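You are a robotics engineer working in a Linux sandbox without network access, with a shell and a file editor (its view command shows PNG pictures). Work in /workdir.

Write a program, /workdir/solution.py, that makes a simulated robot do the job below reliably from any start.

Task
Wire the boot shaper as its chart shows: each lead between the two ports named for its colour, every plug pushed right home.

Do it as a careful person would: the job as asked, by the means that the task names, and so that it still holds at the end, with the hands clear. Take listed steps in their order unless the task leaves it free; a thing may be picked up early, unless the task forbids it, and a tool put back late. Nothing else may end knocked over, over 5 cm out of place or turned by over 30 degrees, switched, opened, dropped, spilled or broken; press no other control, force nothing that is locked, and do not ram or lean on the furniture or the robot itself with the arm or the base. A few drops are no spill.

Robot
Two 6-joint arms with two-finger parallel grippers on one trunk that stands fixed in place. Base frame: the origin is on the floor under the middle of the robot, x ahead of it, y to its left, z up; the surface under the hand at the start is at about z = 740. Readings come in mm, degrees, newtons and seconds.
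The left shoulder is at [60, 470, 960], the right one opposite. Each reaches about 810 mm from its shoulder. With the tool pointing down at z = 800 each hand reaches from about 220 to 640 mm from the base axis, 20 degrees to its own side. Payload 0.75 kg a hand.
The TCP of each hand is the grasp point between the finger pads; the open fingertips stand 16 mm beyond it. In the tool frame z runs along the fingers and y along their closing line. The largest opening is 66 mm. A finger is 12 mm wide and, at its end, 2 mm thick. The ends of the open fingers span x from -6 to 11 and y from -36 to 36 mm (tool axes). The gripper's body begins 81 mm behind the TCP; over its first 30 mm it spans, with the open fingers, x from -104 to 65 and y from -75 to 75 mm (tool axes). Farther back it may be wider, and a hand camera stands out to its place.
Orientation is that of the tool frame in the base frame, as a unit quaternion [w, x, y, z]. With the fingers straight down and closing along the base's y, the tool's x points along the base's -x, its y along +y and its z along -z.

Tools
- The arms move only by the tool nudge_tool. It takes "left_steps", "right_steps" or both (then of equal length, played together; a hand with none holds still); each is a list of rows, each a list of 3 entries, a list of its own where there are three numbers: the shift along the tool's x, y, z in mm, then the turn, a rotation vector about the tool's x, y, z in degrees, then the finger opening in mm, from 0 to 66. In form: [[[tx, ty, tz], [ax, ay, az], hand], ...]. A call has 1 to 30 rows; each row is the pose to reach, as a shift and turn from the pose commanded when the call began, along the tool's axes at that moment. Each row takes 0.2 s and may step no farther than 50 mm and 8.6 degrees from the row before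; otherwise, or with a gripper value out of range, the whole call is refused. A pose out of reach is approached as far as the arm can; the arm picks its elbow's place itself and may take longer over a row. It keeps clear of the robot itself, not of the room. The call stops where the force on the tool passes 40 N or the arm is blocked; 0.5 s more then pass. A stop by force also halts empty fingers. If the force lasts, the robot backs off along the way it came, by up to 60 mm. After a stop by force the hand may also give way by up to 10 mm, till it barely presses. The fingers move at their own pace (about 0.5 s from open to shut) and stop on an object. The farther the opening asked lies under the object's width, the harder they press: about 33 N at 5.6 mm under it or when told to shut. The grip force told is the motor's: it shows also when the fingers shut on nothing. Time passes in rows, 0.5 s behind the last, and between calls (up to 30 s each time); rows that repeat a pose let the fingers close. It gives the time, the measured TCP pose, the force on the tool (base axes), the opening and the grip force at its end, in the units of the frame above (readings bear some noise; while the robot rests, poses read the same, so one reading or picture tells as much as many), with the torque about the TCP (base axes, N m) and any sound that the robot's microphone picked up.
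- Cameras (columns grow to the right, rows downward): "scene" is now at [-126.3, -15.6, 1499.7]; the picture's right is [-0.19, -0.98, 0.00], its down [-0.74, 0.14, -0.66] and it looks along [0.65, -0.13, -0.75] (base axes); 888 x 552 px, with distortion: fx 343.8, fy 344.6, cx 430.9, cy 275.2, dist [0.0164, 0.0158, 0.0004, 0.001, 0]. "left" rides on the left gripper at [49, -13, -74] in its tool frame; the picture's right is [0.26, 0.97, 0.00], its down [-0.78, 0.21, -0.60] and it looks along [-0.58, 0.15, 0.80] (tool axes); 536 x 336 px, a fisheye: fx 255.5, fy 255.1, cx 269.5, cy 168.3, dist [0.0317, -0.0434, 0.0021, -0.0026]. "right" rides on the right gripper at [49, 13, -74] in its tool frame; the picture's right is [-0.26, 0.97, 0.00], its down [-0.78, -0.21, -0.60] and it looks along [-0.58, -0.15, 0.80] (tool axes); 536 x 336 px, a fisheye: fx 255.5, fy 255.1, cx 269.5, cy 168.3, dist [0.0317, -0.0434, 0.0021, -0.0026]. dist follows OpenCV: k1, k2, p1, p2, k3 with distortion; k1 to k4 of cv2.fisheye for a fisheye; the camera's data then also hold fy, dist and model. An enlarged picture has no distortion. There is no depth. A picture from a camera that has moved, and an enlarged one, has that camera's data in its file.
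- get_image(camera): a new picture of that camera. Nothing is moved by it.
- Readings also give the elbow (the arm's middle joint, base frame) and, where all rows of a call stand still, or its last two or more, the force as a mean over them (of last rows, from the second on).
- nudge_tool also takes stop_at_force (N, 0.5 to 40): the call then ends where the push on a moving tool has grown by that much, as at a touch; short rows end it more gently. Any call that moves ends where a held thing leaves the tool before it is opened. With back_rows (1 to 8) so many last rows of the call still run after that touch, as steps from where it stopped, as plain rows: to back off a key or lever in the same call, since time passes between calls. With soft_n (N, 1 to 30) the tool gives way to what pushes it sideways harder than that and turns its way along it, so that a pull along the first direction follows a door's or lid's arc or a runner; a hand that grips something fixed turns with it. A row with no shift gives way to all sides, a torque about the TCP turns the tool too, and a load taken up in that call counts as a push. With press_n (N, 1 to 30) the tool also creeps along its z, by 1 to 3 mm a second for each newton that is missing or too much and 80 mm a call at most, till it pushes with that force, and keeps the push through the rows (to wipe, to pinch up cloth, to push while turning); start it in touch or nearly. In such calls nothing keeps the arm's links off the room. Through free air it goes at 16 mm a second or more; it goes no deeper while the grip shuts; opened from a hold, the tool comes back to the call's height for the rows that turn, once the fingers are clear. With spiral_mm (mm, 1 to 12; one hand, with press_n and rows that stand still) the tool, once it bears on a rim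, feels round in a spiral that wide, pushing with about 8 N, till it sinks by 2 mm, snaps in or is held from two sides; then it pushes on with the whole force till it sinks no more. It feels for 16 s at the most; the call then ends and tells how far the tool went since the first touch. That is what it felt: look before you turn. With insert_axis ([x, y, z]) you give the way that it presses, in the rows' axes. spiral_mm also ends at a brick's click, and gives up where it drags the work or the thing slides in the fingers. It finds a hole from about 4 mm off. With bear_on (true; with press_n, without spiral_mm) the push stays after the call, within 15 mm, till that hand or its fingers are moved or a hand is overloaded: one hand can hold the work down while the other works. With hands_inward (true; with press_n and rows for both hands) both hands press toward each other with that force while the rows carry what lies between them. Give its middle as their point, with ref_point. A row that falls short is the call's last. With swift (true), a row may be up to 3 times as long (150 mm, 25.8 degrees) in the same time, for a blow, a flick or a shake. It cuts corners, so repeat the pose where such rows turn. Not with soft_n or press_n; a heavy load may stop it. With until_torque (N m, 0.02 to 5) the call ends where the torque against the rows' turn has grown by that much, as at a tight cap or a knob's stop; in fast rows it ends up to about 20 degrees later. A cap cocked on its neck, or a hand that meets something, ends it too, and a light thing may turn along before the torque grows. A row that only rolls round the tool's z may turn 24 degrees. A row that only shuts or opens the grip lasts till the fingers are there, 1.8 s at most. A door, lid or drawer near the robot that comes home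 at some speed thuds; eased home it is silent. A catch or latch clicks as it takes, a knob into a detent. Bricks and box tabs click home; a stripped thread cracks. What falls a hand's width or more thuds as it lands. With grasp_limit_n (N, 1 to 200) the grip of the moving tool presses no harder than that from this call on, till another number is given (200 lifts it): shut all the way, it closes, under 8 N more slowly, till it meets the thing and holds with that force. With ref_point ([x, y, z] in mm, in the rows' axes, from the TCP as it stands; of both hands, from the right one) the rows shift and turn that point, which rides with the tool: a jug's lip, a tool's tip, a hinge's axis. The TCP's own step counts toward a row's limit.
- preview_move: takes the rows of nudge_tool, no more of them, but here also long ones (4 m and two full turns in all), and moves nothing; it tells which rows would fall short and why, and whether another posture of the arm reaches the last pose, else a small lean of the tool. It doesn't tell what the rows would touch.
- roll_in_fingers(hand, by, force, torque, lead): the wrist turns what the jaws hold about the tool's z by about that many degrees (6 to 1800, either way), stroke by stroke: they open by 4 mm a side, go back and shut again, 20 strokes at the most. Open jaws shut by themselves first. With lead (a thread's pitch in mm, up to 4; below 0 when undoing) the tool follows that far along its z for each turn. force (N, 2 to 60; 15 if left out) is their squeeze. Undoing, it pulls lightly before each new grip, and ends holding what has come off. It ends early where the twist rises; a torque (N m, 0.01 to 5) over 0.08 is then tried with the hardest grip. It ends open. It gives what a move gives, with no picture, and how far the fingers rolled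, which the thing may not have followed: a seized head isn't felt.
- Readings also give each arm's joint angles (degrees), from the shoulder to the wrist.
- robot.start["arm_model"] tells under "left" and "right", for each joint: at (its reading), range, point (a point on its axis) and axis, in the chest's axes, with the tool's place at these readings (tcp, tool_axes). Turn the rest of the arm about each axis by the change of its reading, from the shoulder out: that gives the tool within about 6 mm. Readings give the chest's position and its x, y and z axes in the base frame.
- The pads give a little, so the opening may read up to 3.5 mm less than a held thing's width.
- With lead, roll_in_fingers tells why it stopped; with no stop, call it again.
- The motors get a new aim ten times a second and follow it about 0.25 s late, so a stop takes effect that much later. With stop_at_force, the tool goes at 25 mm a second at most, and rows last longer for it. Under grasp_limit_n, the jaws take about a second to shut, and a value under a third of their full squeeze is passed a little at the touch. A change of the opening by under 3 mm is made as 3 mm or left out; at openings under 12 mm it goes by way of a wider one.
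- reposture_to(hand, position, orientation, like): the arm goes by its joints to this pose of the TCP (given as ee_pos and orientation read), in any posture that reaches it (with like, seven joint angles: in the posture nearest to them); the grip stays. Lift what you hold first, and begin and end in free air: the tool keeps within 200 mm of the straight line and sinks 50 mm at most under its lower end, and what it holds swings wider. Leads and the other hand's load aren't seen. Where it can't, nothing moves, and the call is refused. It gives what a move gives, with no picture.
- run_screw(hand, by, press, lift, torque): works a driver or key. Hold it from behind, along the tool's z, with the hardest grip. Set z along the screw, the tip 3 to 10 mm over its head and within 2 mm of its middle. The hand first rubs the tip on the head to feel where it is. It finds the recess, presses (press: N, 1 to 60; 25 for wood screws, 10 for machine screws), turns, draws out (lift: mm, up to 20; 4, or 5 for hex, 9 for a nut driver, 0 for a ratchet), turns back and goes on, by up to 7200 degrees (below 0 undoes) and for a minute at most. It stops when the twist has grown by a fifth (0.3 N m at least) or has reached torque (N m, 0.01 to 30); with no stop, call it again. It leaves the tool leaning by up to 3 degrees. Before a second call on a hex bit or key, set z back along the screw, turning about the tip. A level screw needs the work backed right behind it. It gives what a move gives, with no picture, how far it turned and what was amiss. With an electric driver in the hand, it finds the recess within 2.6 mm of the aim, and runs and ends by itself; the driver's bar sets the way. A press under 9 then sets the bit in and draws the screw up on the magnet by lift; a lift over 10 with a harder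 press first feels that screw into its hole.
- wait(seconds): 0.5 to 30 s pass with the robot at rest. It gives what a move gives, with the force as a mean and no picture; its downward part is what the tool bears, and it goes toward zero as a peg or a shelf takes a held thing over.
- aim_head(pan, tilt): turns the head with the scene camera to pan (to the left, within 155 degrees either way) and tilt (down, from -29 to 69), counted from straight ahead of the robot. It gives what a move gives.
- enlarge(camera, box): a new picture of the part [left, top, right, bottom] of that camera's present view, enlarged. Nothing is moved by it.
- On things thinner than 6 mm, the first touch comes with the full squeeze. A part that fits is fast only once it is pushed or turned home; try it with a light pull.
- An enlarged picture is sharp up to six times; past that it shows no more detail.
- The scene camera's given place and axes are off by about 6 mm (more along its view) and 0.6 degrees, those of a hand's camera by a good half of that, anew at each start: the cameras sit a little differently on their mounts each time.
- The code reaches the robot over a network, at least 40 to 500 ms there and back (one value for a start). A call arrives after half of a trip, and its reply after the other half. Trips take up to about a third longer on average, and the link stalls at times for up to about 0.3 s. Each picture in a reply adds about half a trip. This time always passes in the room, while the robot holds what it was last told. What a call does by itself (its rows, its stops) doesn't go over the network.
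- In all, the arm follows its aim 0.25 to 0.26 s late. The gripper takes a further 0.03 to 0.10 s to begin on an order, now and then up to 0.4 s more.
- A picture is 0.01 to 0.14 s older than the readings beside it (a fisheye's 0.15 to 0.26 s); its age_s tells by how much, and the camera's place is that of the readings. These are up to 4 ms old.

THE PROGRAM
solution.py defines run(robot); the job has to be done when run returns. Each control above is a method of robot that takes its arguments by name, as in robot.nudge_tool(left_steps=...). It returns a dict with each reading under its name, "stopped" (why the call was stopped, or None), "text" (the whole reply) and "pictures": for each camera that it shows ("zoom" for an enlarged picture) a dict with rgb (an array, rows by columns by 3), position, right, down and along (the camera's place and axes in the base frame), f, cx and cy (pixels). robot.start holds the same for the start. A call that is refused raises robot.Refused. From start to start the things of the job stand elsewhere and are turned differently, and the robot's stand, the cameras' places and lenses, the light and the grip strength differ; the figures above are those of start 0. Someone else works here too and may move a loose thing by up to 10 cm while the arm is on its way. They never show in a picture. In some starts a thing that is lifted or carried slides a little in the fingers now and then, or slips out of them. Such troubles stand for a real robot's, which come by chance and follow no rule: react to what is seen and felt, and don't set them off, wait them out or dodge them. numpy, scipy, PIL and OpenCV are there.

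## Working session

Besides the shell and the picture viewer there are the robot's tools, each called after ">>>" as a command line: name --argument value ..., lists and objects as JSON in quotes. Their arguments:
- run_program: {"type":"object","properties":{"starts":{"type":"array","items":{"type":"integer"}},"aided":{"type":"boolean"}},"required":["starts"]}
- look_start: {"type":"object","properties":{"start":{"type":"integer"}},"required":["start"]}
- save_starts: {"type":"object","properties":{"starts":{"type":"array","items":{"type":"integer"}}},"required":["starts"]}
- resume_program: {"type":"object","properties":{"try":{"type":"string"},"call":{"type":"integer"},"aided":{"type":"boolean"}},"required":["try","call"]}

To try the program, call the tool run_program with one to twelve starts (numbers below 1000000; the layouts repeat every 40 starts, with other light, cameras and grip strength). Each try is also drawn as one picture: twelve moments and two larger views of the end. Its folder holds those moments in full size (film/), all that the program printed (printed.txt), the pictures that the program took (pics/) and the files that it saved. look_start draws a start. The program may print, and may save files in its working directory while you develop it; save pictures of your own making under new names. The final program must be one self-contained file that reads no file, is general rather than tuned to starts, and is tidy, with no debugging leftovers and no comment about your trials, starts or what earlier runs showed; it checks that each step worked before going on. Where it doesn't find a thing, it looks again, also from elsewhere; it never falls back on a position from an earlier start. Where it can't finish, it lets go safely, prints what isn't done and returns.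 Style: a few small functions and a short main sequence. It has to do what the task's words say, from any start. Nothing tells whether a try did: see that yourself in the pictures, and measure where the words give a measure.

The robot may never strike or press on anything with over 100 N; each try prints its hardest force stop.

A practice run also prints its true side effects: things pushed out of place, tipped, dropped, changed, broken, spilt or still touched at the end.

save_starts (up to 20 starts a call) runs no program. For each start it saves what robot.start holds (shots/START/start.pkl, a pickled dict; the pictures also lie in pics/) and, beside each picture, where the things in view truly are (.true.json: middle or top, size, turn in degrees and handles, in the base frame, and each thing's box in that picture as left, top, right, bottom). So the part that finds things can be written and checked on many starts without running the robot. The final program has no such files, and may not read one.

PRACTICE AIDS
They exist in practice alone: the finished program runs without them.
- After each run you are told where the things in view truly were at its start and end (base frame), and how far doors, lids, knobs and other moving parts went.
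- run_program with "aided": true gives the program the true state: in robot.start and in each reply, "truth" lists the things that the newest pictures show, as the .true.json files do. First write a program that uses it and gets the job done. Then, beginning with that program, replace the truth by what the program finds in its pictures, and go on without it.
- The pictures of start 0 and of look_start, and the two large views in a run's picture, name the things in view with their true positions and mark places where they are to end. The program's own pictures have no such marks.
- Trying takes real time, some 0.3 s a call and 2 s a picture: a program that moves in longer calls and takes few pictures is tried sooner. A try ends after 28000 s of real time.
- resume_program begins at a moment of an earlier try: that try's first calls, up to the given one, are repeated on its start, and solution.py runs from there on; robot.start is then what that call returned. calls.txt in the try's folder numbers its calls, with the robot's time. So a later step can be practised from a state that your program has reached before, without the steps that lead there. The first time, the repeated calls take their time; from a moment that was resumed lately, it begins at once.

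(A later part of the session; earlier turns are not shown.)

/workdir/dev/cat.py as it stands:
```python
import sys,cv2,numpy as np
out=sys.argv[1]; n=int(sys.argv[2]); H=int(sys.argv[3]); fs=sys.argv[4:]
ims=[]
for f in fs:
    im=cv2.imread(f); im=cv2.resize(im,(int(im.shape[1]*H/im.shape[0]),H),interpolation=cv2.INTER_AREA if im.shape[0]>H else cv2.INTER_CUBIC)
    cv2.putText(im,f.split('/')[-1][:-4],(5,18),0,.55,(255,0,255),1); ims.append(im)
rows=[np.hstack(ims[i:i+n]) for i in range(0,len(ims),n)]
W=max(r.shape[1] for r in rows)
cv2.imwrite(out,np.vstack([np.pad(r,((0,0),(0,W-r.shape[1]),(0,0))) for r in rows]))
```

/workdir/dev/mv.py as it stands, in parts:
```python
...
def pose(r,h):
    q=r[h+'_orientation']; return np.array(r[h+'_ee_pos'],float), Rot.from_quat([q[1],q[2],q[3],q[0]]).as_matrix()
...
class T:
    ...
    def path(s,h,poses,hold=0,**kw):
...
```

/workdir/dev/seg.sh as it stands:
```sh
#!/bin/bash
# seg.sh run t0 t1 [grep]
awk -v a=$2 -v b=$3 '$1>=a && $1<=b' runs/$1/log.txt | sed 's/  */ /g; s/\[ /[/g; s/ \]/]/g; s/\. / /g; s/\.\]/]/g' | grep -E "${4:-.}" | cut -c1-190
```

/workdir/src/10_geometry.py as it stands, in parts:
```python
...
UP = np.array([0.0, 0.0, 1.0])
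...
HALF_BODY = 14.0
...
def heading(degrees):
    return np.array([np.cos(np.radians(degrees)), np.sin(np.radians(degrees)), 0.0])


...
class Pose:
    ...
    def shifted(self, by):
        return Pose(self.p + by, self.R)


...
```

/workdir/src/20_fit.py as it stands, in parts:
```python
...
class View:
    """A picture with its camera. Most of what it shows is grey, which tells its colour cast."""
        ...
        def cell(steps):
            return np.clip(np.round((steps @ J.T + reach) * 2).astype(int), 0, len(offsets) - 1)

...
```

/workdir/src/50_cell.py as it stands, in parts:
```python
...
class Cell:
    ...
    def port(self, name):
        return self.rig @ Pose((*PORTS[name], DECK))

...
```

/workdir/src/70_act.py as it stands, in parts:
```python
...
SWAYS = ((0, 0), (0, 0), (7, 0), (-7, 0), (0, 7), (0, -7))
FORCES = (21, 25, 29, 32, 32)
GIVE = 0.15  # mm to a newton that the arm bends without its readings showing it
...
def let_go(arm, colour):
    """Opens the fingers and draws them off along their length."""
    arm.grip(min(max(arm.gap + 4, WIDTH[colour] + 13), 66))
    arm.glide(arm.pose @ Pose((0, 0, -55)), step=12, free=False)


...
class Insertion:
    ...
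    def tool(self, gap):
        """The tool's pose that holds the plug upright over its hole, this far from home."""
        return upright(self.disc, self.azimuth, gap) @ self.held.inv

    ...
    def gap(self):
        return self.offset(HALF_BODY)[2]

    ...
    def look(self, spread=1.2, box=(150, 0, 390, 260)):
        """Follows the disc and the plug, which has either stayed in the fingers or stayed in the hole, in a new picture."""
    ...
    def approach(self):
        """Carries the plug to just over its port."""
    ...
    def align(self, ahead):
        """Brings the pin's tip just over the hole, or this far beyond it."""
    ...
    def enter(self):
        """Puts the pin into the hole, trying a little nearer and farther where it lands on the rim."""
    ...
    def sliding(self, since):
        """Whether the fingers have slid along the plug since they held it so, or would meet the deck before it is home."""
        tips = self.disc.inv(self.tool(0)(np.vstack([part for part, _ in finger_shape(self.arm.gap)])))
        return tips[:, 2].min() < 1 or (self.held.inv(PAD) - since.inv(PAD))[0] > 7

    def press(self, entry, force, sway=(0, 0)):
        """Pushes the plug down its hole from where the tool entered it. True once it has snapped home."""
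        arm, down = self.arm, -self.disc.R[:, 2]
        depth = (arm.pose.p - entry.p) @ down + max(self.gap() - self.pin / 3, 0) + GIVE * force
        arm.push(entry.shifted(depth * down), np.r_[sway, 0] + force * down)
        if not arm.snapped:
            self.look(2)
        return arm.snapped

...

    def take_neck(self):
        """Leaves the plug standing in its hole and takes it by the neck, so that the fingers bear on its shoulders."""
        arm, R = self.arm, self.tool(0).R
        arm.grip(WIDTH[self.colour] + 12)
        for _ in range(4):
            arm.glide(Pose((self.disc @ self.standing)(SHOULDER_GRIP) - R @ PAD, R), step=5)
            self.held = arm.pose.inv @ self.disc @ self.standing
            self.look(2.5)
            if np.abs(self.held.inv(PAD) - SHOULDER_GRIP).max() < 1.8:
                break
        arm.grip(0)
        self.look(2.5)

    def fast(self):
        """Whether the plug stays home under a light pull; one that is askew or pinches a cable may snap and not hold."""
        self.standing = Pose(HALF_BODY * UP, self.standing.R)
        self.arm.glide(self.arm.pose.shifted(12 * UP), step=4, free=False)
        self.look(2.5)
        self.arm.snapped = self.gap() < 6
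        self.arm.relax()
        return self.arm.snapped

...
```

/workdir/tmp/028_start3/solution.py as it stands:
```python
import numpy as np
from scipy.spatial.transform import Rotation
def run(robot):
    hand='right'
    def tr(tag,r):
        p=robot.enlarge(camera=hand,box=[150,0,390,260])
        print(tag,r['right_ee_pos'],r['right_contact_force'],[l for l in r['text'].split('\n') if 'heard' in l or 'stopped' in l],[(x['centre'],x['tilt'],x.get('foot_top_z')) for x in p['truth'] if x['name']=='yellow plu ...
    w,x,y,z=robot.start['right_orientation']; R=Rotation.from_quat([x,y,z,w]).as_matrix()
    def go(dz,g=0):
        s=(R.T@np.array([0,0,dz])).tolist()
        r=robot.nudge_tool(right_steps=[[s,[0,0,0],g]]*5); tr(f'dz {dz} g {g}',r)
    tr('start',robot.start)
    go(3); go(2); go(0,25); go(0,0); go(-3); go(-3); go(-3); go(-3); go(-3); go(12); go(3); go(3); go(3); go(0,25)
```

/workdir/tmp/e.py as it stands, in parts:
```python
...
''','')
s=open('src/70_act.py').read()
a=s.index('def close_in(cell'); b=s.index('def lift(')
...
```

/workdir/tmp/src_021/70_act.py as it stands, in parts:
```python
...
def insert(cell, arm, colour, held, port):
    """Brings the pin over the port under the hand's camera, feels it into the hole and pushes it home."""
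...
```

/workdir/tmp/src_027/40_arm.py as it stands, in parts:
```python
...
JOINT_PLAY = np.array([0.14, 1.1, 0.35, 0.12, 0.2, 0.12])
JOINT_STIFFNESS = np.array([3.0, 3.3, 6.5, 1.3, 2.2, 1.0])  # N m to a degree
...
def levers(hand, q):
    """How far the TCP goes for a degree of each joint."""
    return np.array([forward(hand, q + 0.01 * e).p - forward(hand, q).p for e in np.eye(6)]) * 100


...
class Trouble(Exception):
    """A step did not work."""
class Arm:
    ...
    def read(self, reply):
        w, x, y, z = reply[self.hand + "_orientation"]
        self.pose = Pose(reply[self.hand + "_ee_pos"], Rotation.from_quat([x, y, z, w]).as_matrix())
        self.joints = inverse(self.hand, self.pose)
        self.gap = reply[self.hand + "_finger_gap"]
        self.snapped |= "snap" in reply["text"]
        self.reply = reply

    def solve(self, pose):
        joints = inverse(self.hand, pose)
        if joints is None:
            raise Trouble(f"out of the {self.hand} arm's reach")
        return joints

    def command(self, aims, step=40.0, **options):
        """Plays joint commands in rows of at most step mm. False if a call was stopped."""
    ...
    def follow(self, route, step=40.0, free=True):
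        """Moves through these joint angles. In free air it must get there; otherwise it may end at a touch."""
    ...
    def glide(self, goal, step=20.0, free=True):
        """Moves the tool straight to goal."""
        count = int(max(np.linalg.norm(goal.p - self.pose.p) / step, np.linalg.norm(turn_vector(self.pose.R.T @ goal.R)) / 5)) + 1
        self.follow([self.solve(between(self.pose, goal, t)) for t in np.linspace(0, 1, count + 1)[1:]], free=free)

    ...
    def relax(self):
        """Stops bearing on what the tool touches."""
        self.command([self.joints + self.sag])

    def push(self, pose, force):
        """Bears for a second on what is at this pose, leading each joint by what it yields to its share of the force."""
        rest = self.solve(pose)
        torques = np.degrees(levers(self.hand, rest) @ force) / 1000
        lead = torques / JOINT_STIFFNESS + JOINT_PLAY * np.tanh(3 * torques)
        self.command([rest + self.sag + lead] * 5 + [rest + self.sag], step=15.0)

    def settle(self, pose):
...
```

View /workdir/tmp/a.png

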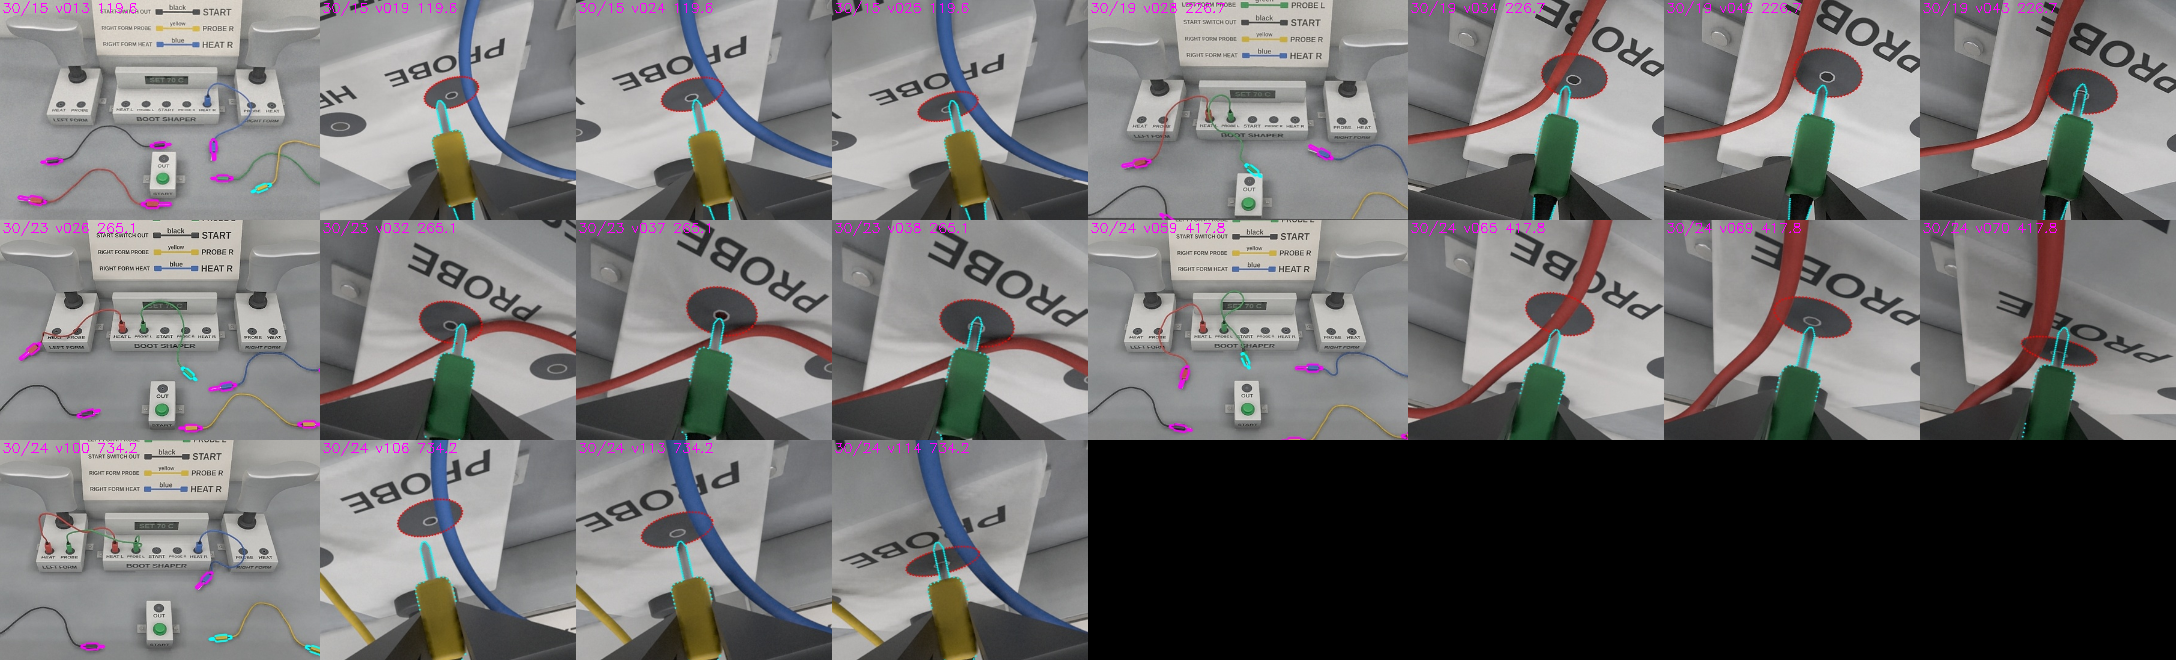

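```bash
cd /workdir && cp -r src tmp/src_030 && python - <<'EOF'
import sys; sys.path.insert(0,'dev'); from ed import sub
sub('40','''        self.snapped |= "snap" in reply["text"]
        self.reply = reply
''','''        self.reply = self.listen(reply)

    def listen(self, reply):
        """A plug snaps as it goes home and pops as it leaves."""
        snap, pop = (reply["text"].rfind(sound) for sound in ("snap", "pop"))
        self.snapped = snap > pop or snap == pop and self.snapped
        return reply
''')
sub('40','''        self.snapped |= "snap" in reply["text"]
        return View(reply["pictures"]''','''        return View(self.listen(reply)["pictures"]''')
sub('40','''    def push(self, pose, force):
        """Bears for a second on what is at this pose, leading each joint by what it yields to its share of the force."""
        rest = self.solve(pose)
        torques = np.degrees(levers(self.hand, rest) @ force) / 1000
        lead = torques / JOINT_STIFFNESS + JOINT_PLAY * np.tanh(3 * torques)
        self.command([rest + self.sag + lead] * 5 + [rest + self.sag], step=15.0)
''','''    def push(self, pose, force, ease=True):
        """Bears for a second on what is at this pose, leading each joint by what it yields to its share of the force."""
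        rest = self.solve(pose)
        torques = np.degrees(levers(self.hand, rest) @ force) / 1000
        lead = torques / JOINT_STIFFNESS + JOINT_PLAY * np.tanh(3 * torques)
        self.command([rest + self.sag + lead] * 5 + [rest + self.sag] * ease, step=15.0)
''')
s=open('src/70_act.py').read(); a=s.index('    def press(self'); b=s.index('    def take_neck'); c=s.index('    def fast(self')
s=s[:a]+'''    def home(self):
        """A plug that pinches a cable may snap, too, but stands 2 to 3 mm proud."""
        return self.arm.snapped and self.gap() < 1.5

    def press(self, entry, force, sway=(0, 0)):
        """Pushes the plug down its hole from where the tool entered it."""
        arm, down = self.arm, -self.disc.R[:, 2]
        depth = (arm.pose.p - entry.p) @ down + max(self.gap() - self.pin / 3, 0) + GIVE * force
        arm.push(entry.shifted(depth * down), np.r_[sway, 0] + force * down)
        if arm.snapped:
            arm.relax()
            self.standing = Pose(HALF_BODY * UP, self.standing.R)
        self.look(2)

    def seat(self):
        """Sways the plug under a light push until it slides, then pushes harder and harder until it is home."""
        entry, held = self.arm.pose, self.held
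        for sway in SWAYS:
            self.press(entry, 15, sway)
            if self.sliding(held) or self.gap() < 0.3 * self.pin + 1:
                entry = self.arm.pose if any(sway) else entry
                break
        for force in FORCES:
            if self.home() or self.sliding(held) or self.gap() > self.pin:
                break
            self.press(entry, force)
        self.arm.relax()

'''+s[b:c]+'''    def draw_out(self):
        """Pulls the plug straight up, harder and harder, and tells whether it came out of its hole."""
        for force in (12, *FORCES):
            if self.gap() < 0.6 * self.pin:
                self.arm.push(self.arm.pose, force * UP, ease=False)
                self.arm.relax()
                self.look(2.5)
        if self.gap() < 0.6 * self.pin:
            return False
        self.arm.glide(self.tool(self.pin + 8), step=5, free=False)
        self.arm.snapped = False
        self.look(2)
        return True

    def sweep(self):
        """Circles the pin's tip outward over the disc, to push off a cable that lies there."""
        self.align(0)
        spiral = [self.tool(self.pin).shifted(min(4 + a / 25, 24) * heading(a)) for a in range(0, 900, 30)]
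        self.arm.follow([self.arm.solve(pose) for pose in spiral + [self.tool(self.pin + 12)]], free=False)
        self.look(2.5)

    def drive_home(self):
        """Enters the plug and seats it. Where it jams it is taken by the neck; where it stops just short, tried anew."""
        for round in range(4):
            if 4 < self.gap() < self.pin - 2 or self.gap() <= 4 and not self.draw_out():
                self.take_neck()
            else:
                if round:
                    self.sweep()
                if not self.enter():
                    continue
            self.seat()
            if self.home():
                return
        if not self.arm.snapped:
            self.draw_out()
        raise Trouble(f"the plug did not go right home in {self.port}")

    def run(self):
        """A plug that has snapped in, or that will not come out again, is left in its port."""
        self.arm.snapped = False
        self.approach()
        try:
            self.drive_home()
        finally:
            if not self.home():
                self.cell.failed.add(self.port)
            if not self.arm.snapped:
                self.arm.glide(self.tool(self.pin + 20), step=5, free=False)
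            if self.arm.snapped or self.gap() < 0.6 * self.pin:
                self.cell.home.add(self.port)
                let_go(self.arm, self.colour)
'''
open('src/70_act.py','w').write(s)
EOF
dev/seg.sh 030_start13 475 560 | cut -c1-170 | grep -v conf | tail -12; dev/seg.sh 030_start20 154 200 | grep -v conf;  dev/seg.sh 030_start20 660 720 | grep -v conf | cut -c1-170|head -20; grep -h "53\|hardest" runs/030_start24/printed.txt | head; grep "passed its" runs/030_start24/log.txt | cut -c1-200
```

```text
 498.5 down [412.8 36.6 759] err [1 -0.2 -0.8] F [-1.8, 0.2, 4.4] dt 4.1 g 35.3
 504.7 grip 0 200 -> 13.3 32.5 [409.1 34.7 758.6]
 506.4 held v064 True pad [-3.3 -0.4 4.4] tilt 57 rot [1 -2 0] [99 100 98] gap 13.3
 517.0 port v065 PROBE L off [0.8 -17.8 3.1] -22:6.51 -20:6.55 -18:6.54 38:4.65 39:4.64
 517.0 look v066 pad [-3.8 -0.4 4.3] tilt 59 rot [1 -4 -1] [0 41 75] disc d [0.8 -1.6 -0.5] 100 tip [-104.2 46.9] gap 64.0 lean [14 3] tz []
 517.0 RECOVER Trouble('the plug or the port is not to be seen')
 532.9 grip 0 4 -> 3.4 3.9 [400 40.2 775.8]
 537.6 down [412.1 44.3 758.5] err [0.6 -2 1.7] F [-8.2, 10.1, 8.7] dt 4.7 g 3.8
 539.1 grip 25 200 -> 24.7 0.2 [412.3 43.1 758.9]
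 541.4 TROUBLE Trouble('the plug or the port is not to be seen')
 551.4 SURVEY v067 green (299,-183,746 y-96 p0) | true [422, 102, 746]t90 [302, -188, 746]t90
 551.4 PLAN left CABLE (401,78,746 y65 p0) t90/0 c22 -> (322,-30,748 y65 p0) 
 154.2 SURVEY v023 green (459,-159,746 y-108 p0) | true [532, 6, 797]t1 [457, -160, 751]t67
 154.2 PLAN right (459,-159,746 y-108 p0) t72/180 c0 -> (355,62,746 y-172 p0) 
 165.3 sight v024 (460,-155,754 y-96 p-25) d [1.1 3.8 7.7] [99 98 95]
 168.5 sight v025 (458,-155,751 y-95 p-17) d [-2 -0.4 -3.2] [98 77 88]
 177.3 down [459.2 -157.4 757.4] err [1.5 0.7 -5.5] F [-12.8, -7.5, 3.6] dt 5.8 g 25.2
 178.9 grip 0 200 -> 11.2 33.3 [459.7 -157.9 757.3]
 194.1 move 2 [357.5 61 778.7] err [12 -3.3 2.4] rot [0.6 -0.4 -1.1] sag [0.8 -1.2 -0.7 0.1 0.2 -0.2] 
 195.4 grip 0 4 -> 11.8 5.0 [358.4 61.9 778.5]
 197.7 move 5 [361 62.6 764.6] err [10 -2.4 5.3] rot [0.2 -1 -1] sag [0.8 -1.2 -0.7 0.1 0.2 -0.2] touch
 660.8 grip 0 4 -> 18.5 5.4 [395.3 -264.9 772.8]
 667.2 down [394.8 -288.7 750.9] err [-0.6 -4.2 -4.3] F [-6.9, -6.4, 4.5] dt 6.4 g 18.2
 668.6 grip 0 200 -> 17.9 32.3 [394.9 -288.8 750.8]
 670.4 held v082 True pad [0.9 0.5 -2.5] tilt 35 rot [-1 20 -2] [83 89 98] gap 17.9
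 678.9 ! heard: pop
 678.9 port v083 RIGHT FORM HEAT off [0.8 5.9 -2.7] -49:1.76 6:2.56 6:2.66 6:2.64 61:1.17
 678.9 look v084 pad [-1.1 0.3 1.2] tilt 41 rot [-1 14 -1] [67 20 80] disc d [-1.6 -0.9 0.2] 100 tip [-92.5 -12.8] gap 75.0 lean [-4 2] tz []
 685.0 SEEK [79, 78, 76, 77]
 685.0 look v085 pad [-1.2 1 2.5] tilt 37 rot [-2 18 -1] [51 23 65] disc d [-1.1 0.6 2.1] 79 tip [-5.5 -1.6] gap 37.7 lean [-3 1] tz [(831, 37)]
 687.3 SEEK [65, 66, 66, 64]
 687.3 look v086 pad [-1.2 1.1 2.3] tilt 36 rot [-3 20 -1] [52 20 65] disc d [-3.2 0.8 4.2] 66 tip [3.2 -0.7] gap 27.8 lean [-3 -1] tz [(826, 40)]
 689.7 SEEK [66, 68, 68, 66]
 689.7 look v087 pad [-1 1.3 2] tilt 33 rot [-3 22 -1] [49 23 65] disc d [4 -0.6 -2.4] 68 tip [-1.8 -1] gap 36.3 lean [-1 1] tz [(832, 43)]
 691.8 SEEK [67, 65, 70, 68]
 691.8 look v088 pad [-1.2 1.3 2.2] tilt 37 rot [-3 19 -2] [42 32 61] disc d [0.6 -0.5 -0.6] 67 tip [-3.7 1.1] gap 32.5 lean [4 -2] tz [(828, 44)]
 694.0 SEEK [64, 66, 64, 60]
 694.0 look v089 pad [-1 0.9 2.2] tilt 37 rot [-3 18 -1] [57 22 65] disc d [-0.8 0.3 -0.5] 64 tip [1.4 -0.9] gap 34.4 lean [0 1] tz [(829, 40)]
 699.9 push [0 0 -6] err [-2.4 -0.3 -5.4] F [-0.7, 0.2, -5.4] g 17.6
 699.9 look v090 pad [-1.1 1.1 2.2] tilt 35 rot [-4 20 -1] [58 7 64] disc d [-1.5 -0.5 0.5] 69 tip [0.3 -0.6] gap 16.0 lean [-2 1] tz [(812, 41)]
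 699.9 ENTERED True az -15 q [25 25 112 -61 26 96]
 579.8      ! stopped in row 1 (right hand): F passed its limit at 40 N 
 667.6      ! stopped in row 1 (right hand): F passed its limit at 53 N 
 715.8      ! stopped in row 1 (right hand): F passed its limit at 40 N 
```

```bash
cd /workdir && python dev/cat.py tmp/a.png 5 330 runs/030_start13/v06[1456]*.jpg runs/030_start13/v067*.jpg runs/030_start20/v0{79,81,82,83,86}*.jpg runs/030_start24/v05[3468]*.jpg; dev/seg.sh 030_start24 565 585 | grep -v conf|cut -c1-170; dev/seg.sh 030_start24 645 672 | grep -v conf|cut -c1-170;  dev/seg.sh 030_start24 270 350 | cut -c1-170
```

```text
 567.6 sight v086 (402,-504,747 y-98 p-0) d [-1.9 -1.2 -0.6] [100 98 99]
 570.6 sight v087 (404,-504,747 y-98 p-0) d [1.5 -0.3 0.3] [100 97 99]
 578.8 down [406.3 -496.4 756.5] err [1.4 -0.9 -1.5] F [-8.7, 1.7, 14.2] dt 5.5 g 30.7
 579.8 ! stopped in row 1 (right hand): F passed its limit at 40 N 
 581.1 grip 0 200 -> 14.1 27.1 [403.7 -496.1 756.5]
 582.8 move 3 [407.5 -489.2 808.5] err [2.8 0.7 8] rot [0.3 -1.8 -0.3] sag [0 -0.2 -0.6 -0.1 0.5 -0.2] 
 645.3 SURVEY v097 yellow (235,-432,746 y-84 p0) | true [221, -154, 746]t90 [235, -434, 746]t90
 645.3 PLAN right CABLE (276,-232,746 y142 p0) t90/0 c0 -> (346,-269,746 y142 p0) 
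 656.8 cable v098 (273,-237,746 y141 p0) guess (276,-232,746 y142 p0)
 659.1 cable v099 (278,-239,746 y143 p0) guess (273,-237,746 y141 p0)
 666.6 down [284.7 -241 756.5] err [2.3 1.4 -2] F [-4.8, -6.0, 15.7] dt 5.4 g 26.3
 667.6 ! stopped in row 1 (right hand): F passed its limit at 53 N 
 669.1 grip 0 200 -> 2.2 26.7 [279.6 -248 756.5]
 670.9 move 3 [283.9 -243.4 808.3] err [4.1 4.3 6.8] rot [1.1 -1 -0.5] sag [0.1 -0.5 -0 0.1 -0.1 0.4] 
 271.9 SURVEY v053 green (463,-52,746 y-162 p-0) | true [461, -51, 758]t49 [532, 6, 797]t1
 271.9 conf (475,-52,744 y-162 p0)2.7/0.73 (488,-50,753 y-180 p0)2.6/0.40 (464,-52,757 y-162 p-40)3.7/0.94 (492,-53,756 y24 p0)1.3/0.21 (470,-43,740 y30 p0)1.0/0.08 (470,
 271.9 PLAN left (463,-52,746 y-162 p-0) t90/0 c45 -> (361,59,747 y-107 p10) LEFT FORM PROBE
 284.7 sight v054 (462,-52,757 y179 p-4) d [-1 -0.6 11.2] [99 96 89]
 284.7 RECOVER Trouble('there is no room for the hand')
 287.5 grip 29 200 -> 28.9 0.0 [453.9 -1.2 838.2]
 289.6 TROUBLE Trouble('there is no room for the hand')
 296.6 SURVEY v055 green (463,-52,746 y-162 p-0) | true [461, -51, 758]t49 [532, 6, 797]t1
 296.6 conf (475,-52,745 y-162 p0)2.7/0.72 (484,-51,751 y180 p0)2.7/0.43 (464,-52,758 y-162 p-40)3.5/0.88 (491,-54,756 y24 p0)1.3/0.17 (491,-54,756 y24 p0)1.0/0.11 (470,-
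 296.6 PLAN right (463,-52,746 y-162 p-0) t72/180 c0 -> (361,60,746 y-172 p0) 
 312.4 sight v056 (481,-55,741 y-157 p1) d [17.9 -3 -4.6] [18 74 85]
 312.4 RECOVER Trouble('it is not where it was seen')
 315.2 grip 29 200 -> 29.2 0.0 [435 -60.7 845.7]
 317.3 TROUBLE Trouble('it is not where it was seen')
 326.8 SURVEY v057 green (463,-52,746 y-162 p-0) | true [461, -51, 758]t49 [532, 6, 797]t1
 326.8 conf (475,-52,745 y-162 p0)2.7/0.73 (488,-50,754 y-180 p0)2.6/0.42 (464,-52,758 y-162 p-40)3.7/0.92 (490,-53,756 y24 p0)1.2/0.17 (490,-53,756 y24 p0)1.1/0.10 (470,
 326.8 PLAN left (463,-52,746 y-162 p-0) t90/180 c45 -> (361,60,746 y163 p0) 
 342.4 sight v058 (504,-69,744 y-170 p-1) d [41 -17.3 -2.2] [29 12 3]
 342.4 RECOVER Trouble('it is not where it was seen')
 345.2 grip 30 200 -> 30.0 0.1 [448.4 -5.2 839]
 347.4 TROUBLE Trouble('it is not where it was seen')
```

View /workdir/tmp/a.png

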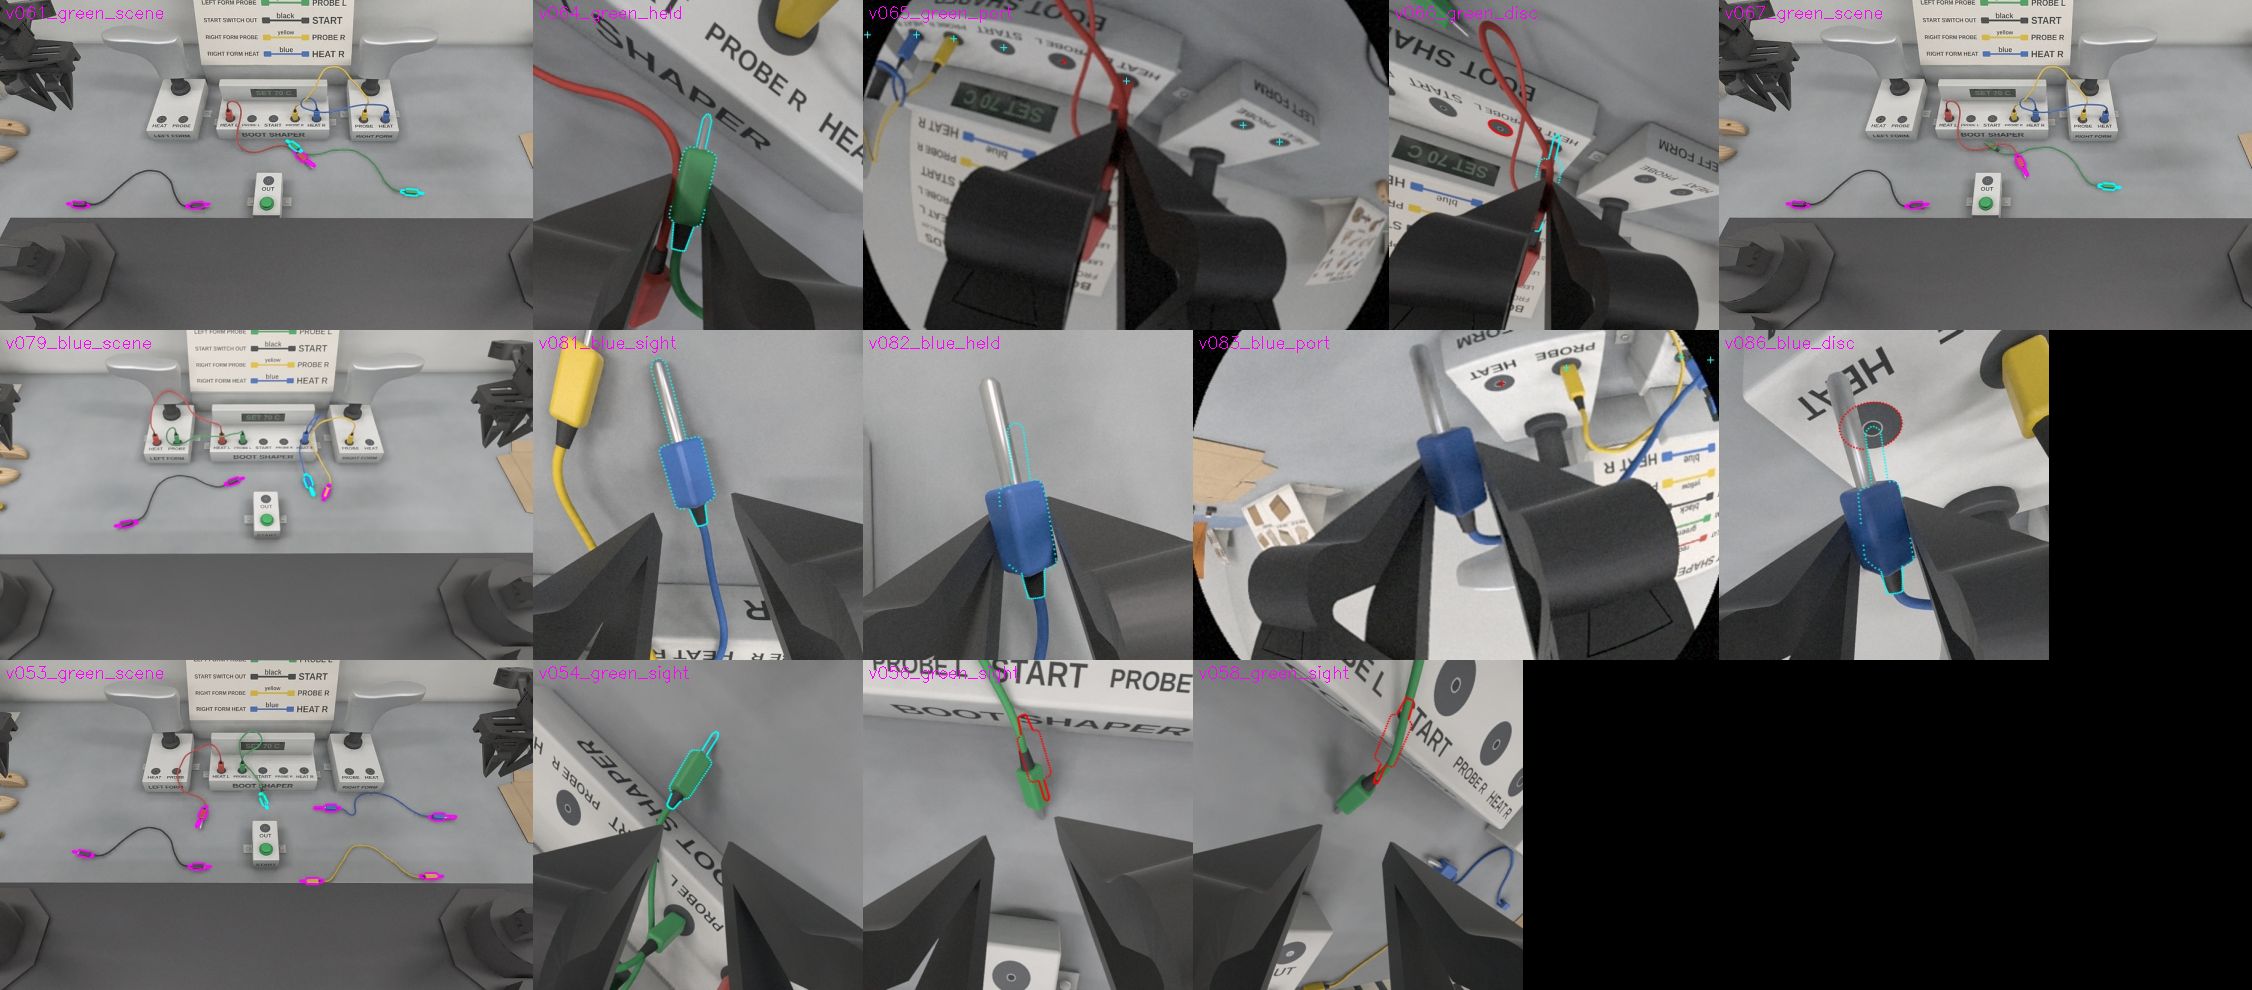

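```bash
cd /workdir && ls && wc -l src/* && cat build.sh
```

```text
build.sh
dev
mk.sh
mont.py
pics
runs
shots
solution.py
src
start0
stats.py
tmp
  100 src/10_geometry.py
  161 src/20_fit.py
  166 src/30_seeing.py
  191 src/40_arm.py
  199 src/50_cell.py
  256 src/60_plan.py
  297 src/70_act.py
   97 src/90_main.py
 1467 total
#!/bin/bash
# ./build.sh        -> clean solution.py ;  ./build.sh log [extra files] -> with dev logging
cd /workdir
if [ "$1" = log ]; then shift; cat src/*.py dev/log.py "$@" > solution.py; else cat src/*.py > solution.py; fi
python -c "import ast;ast.parse(open('solution.py').read())" && wc -l solution.py
```

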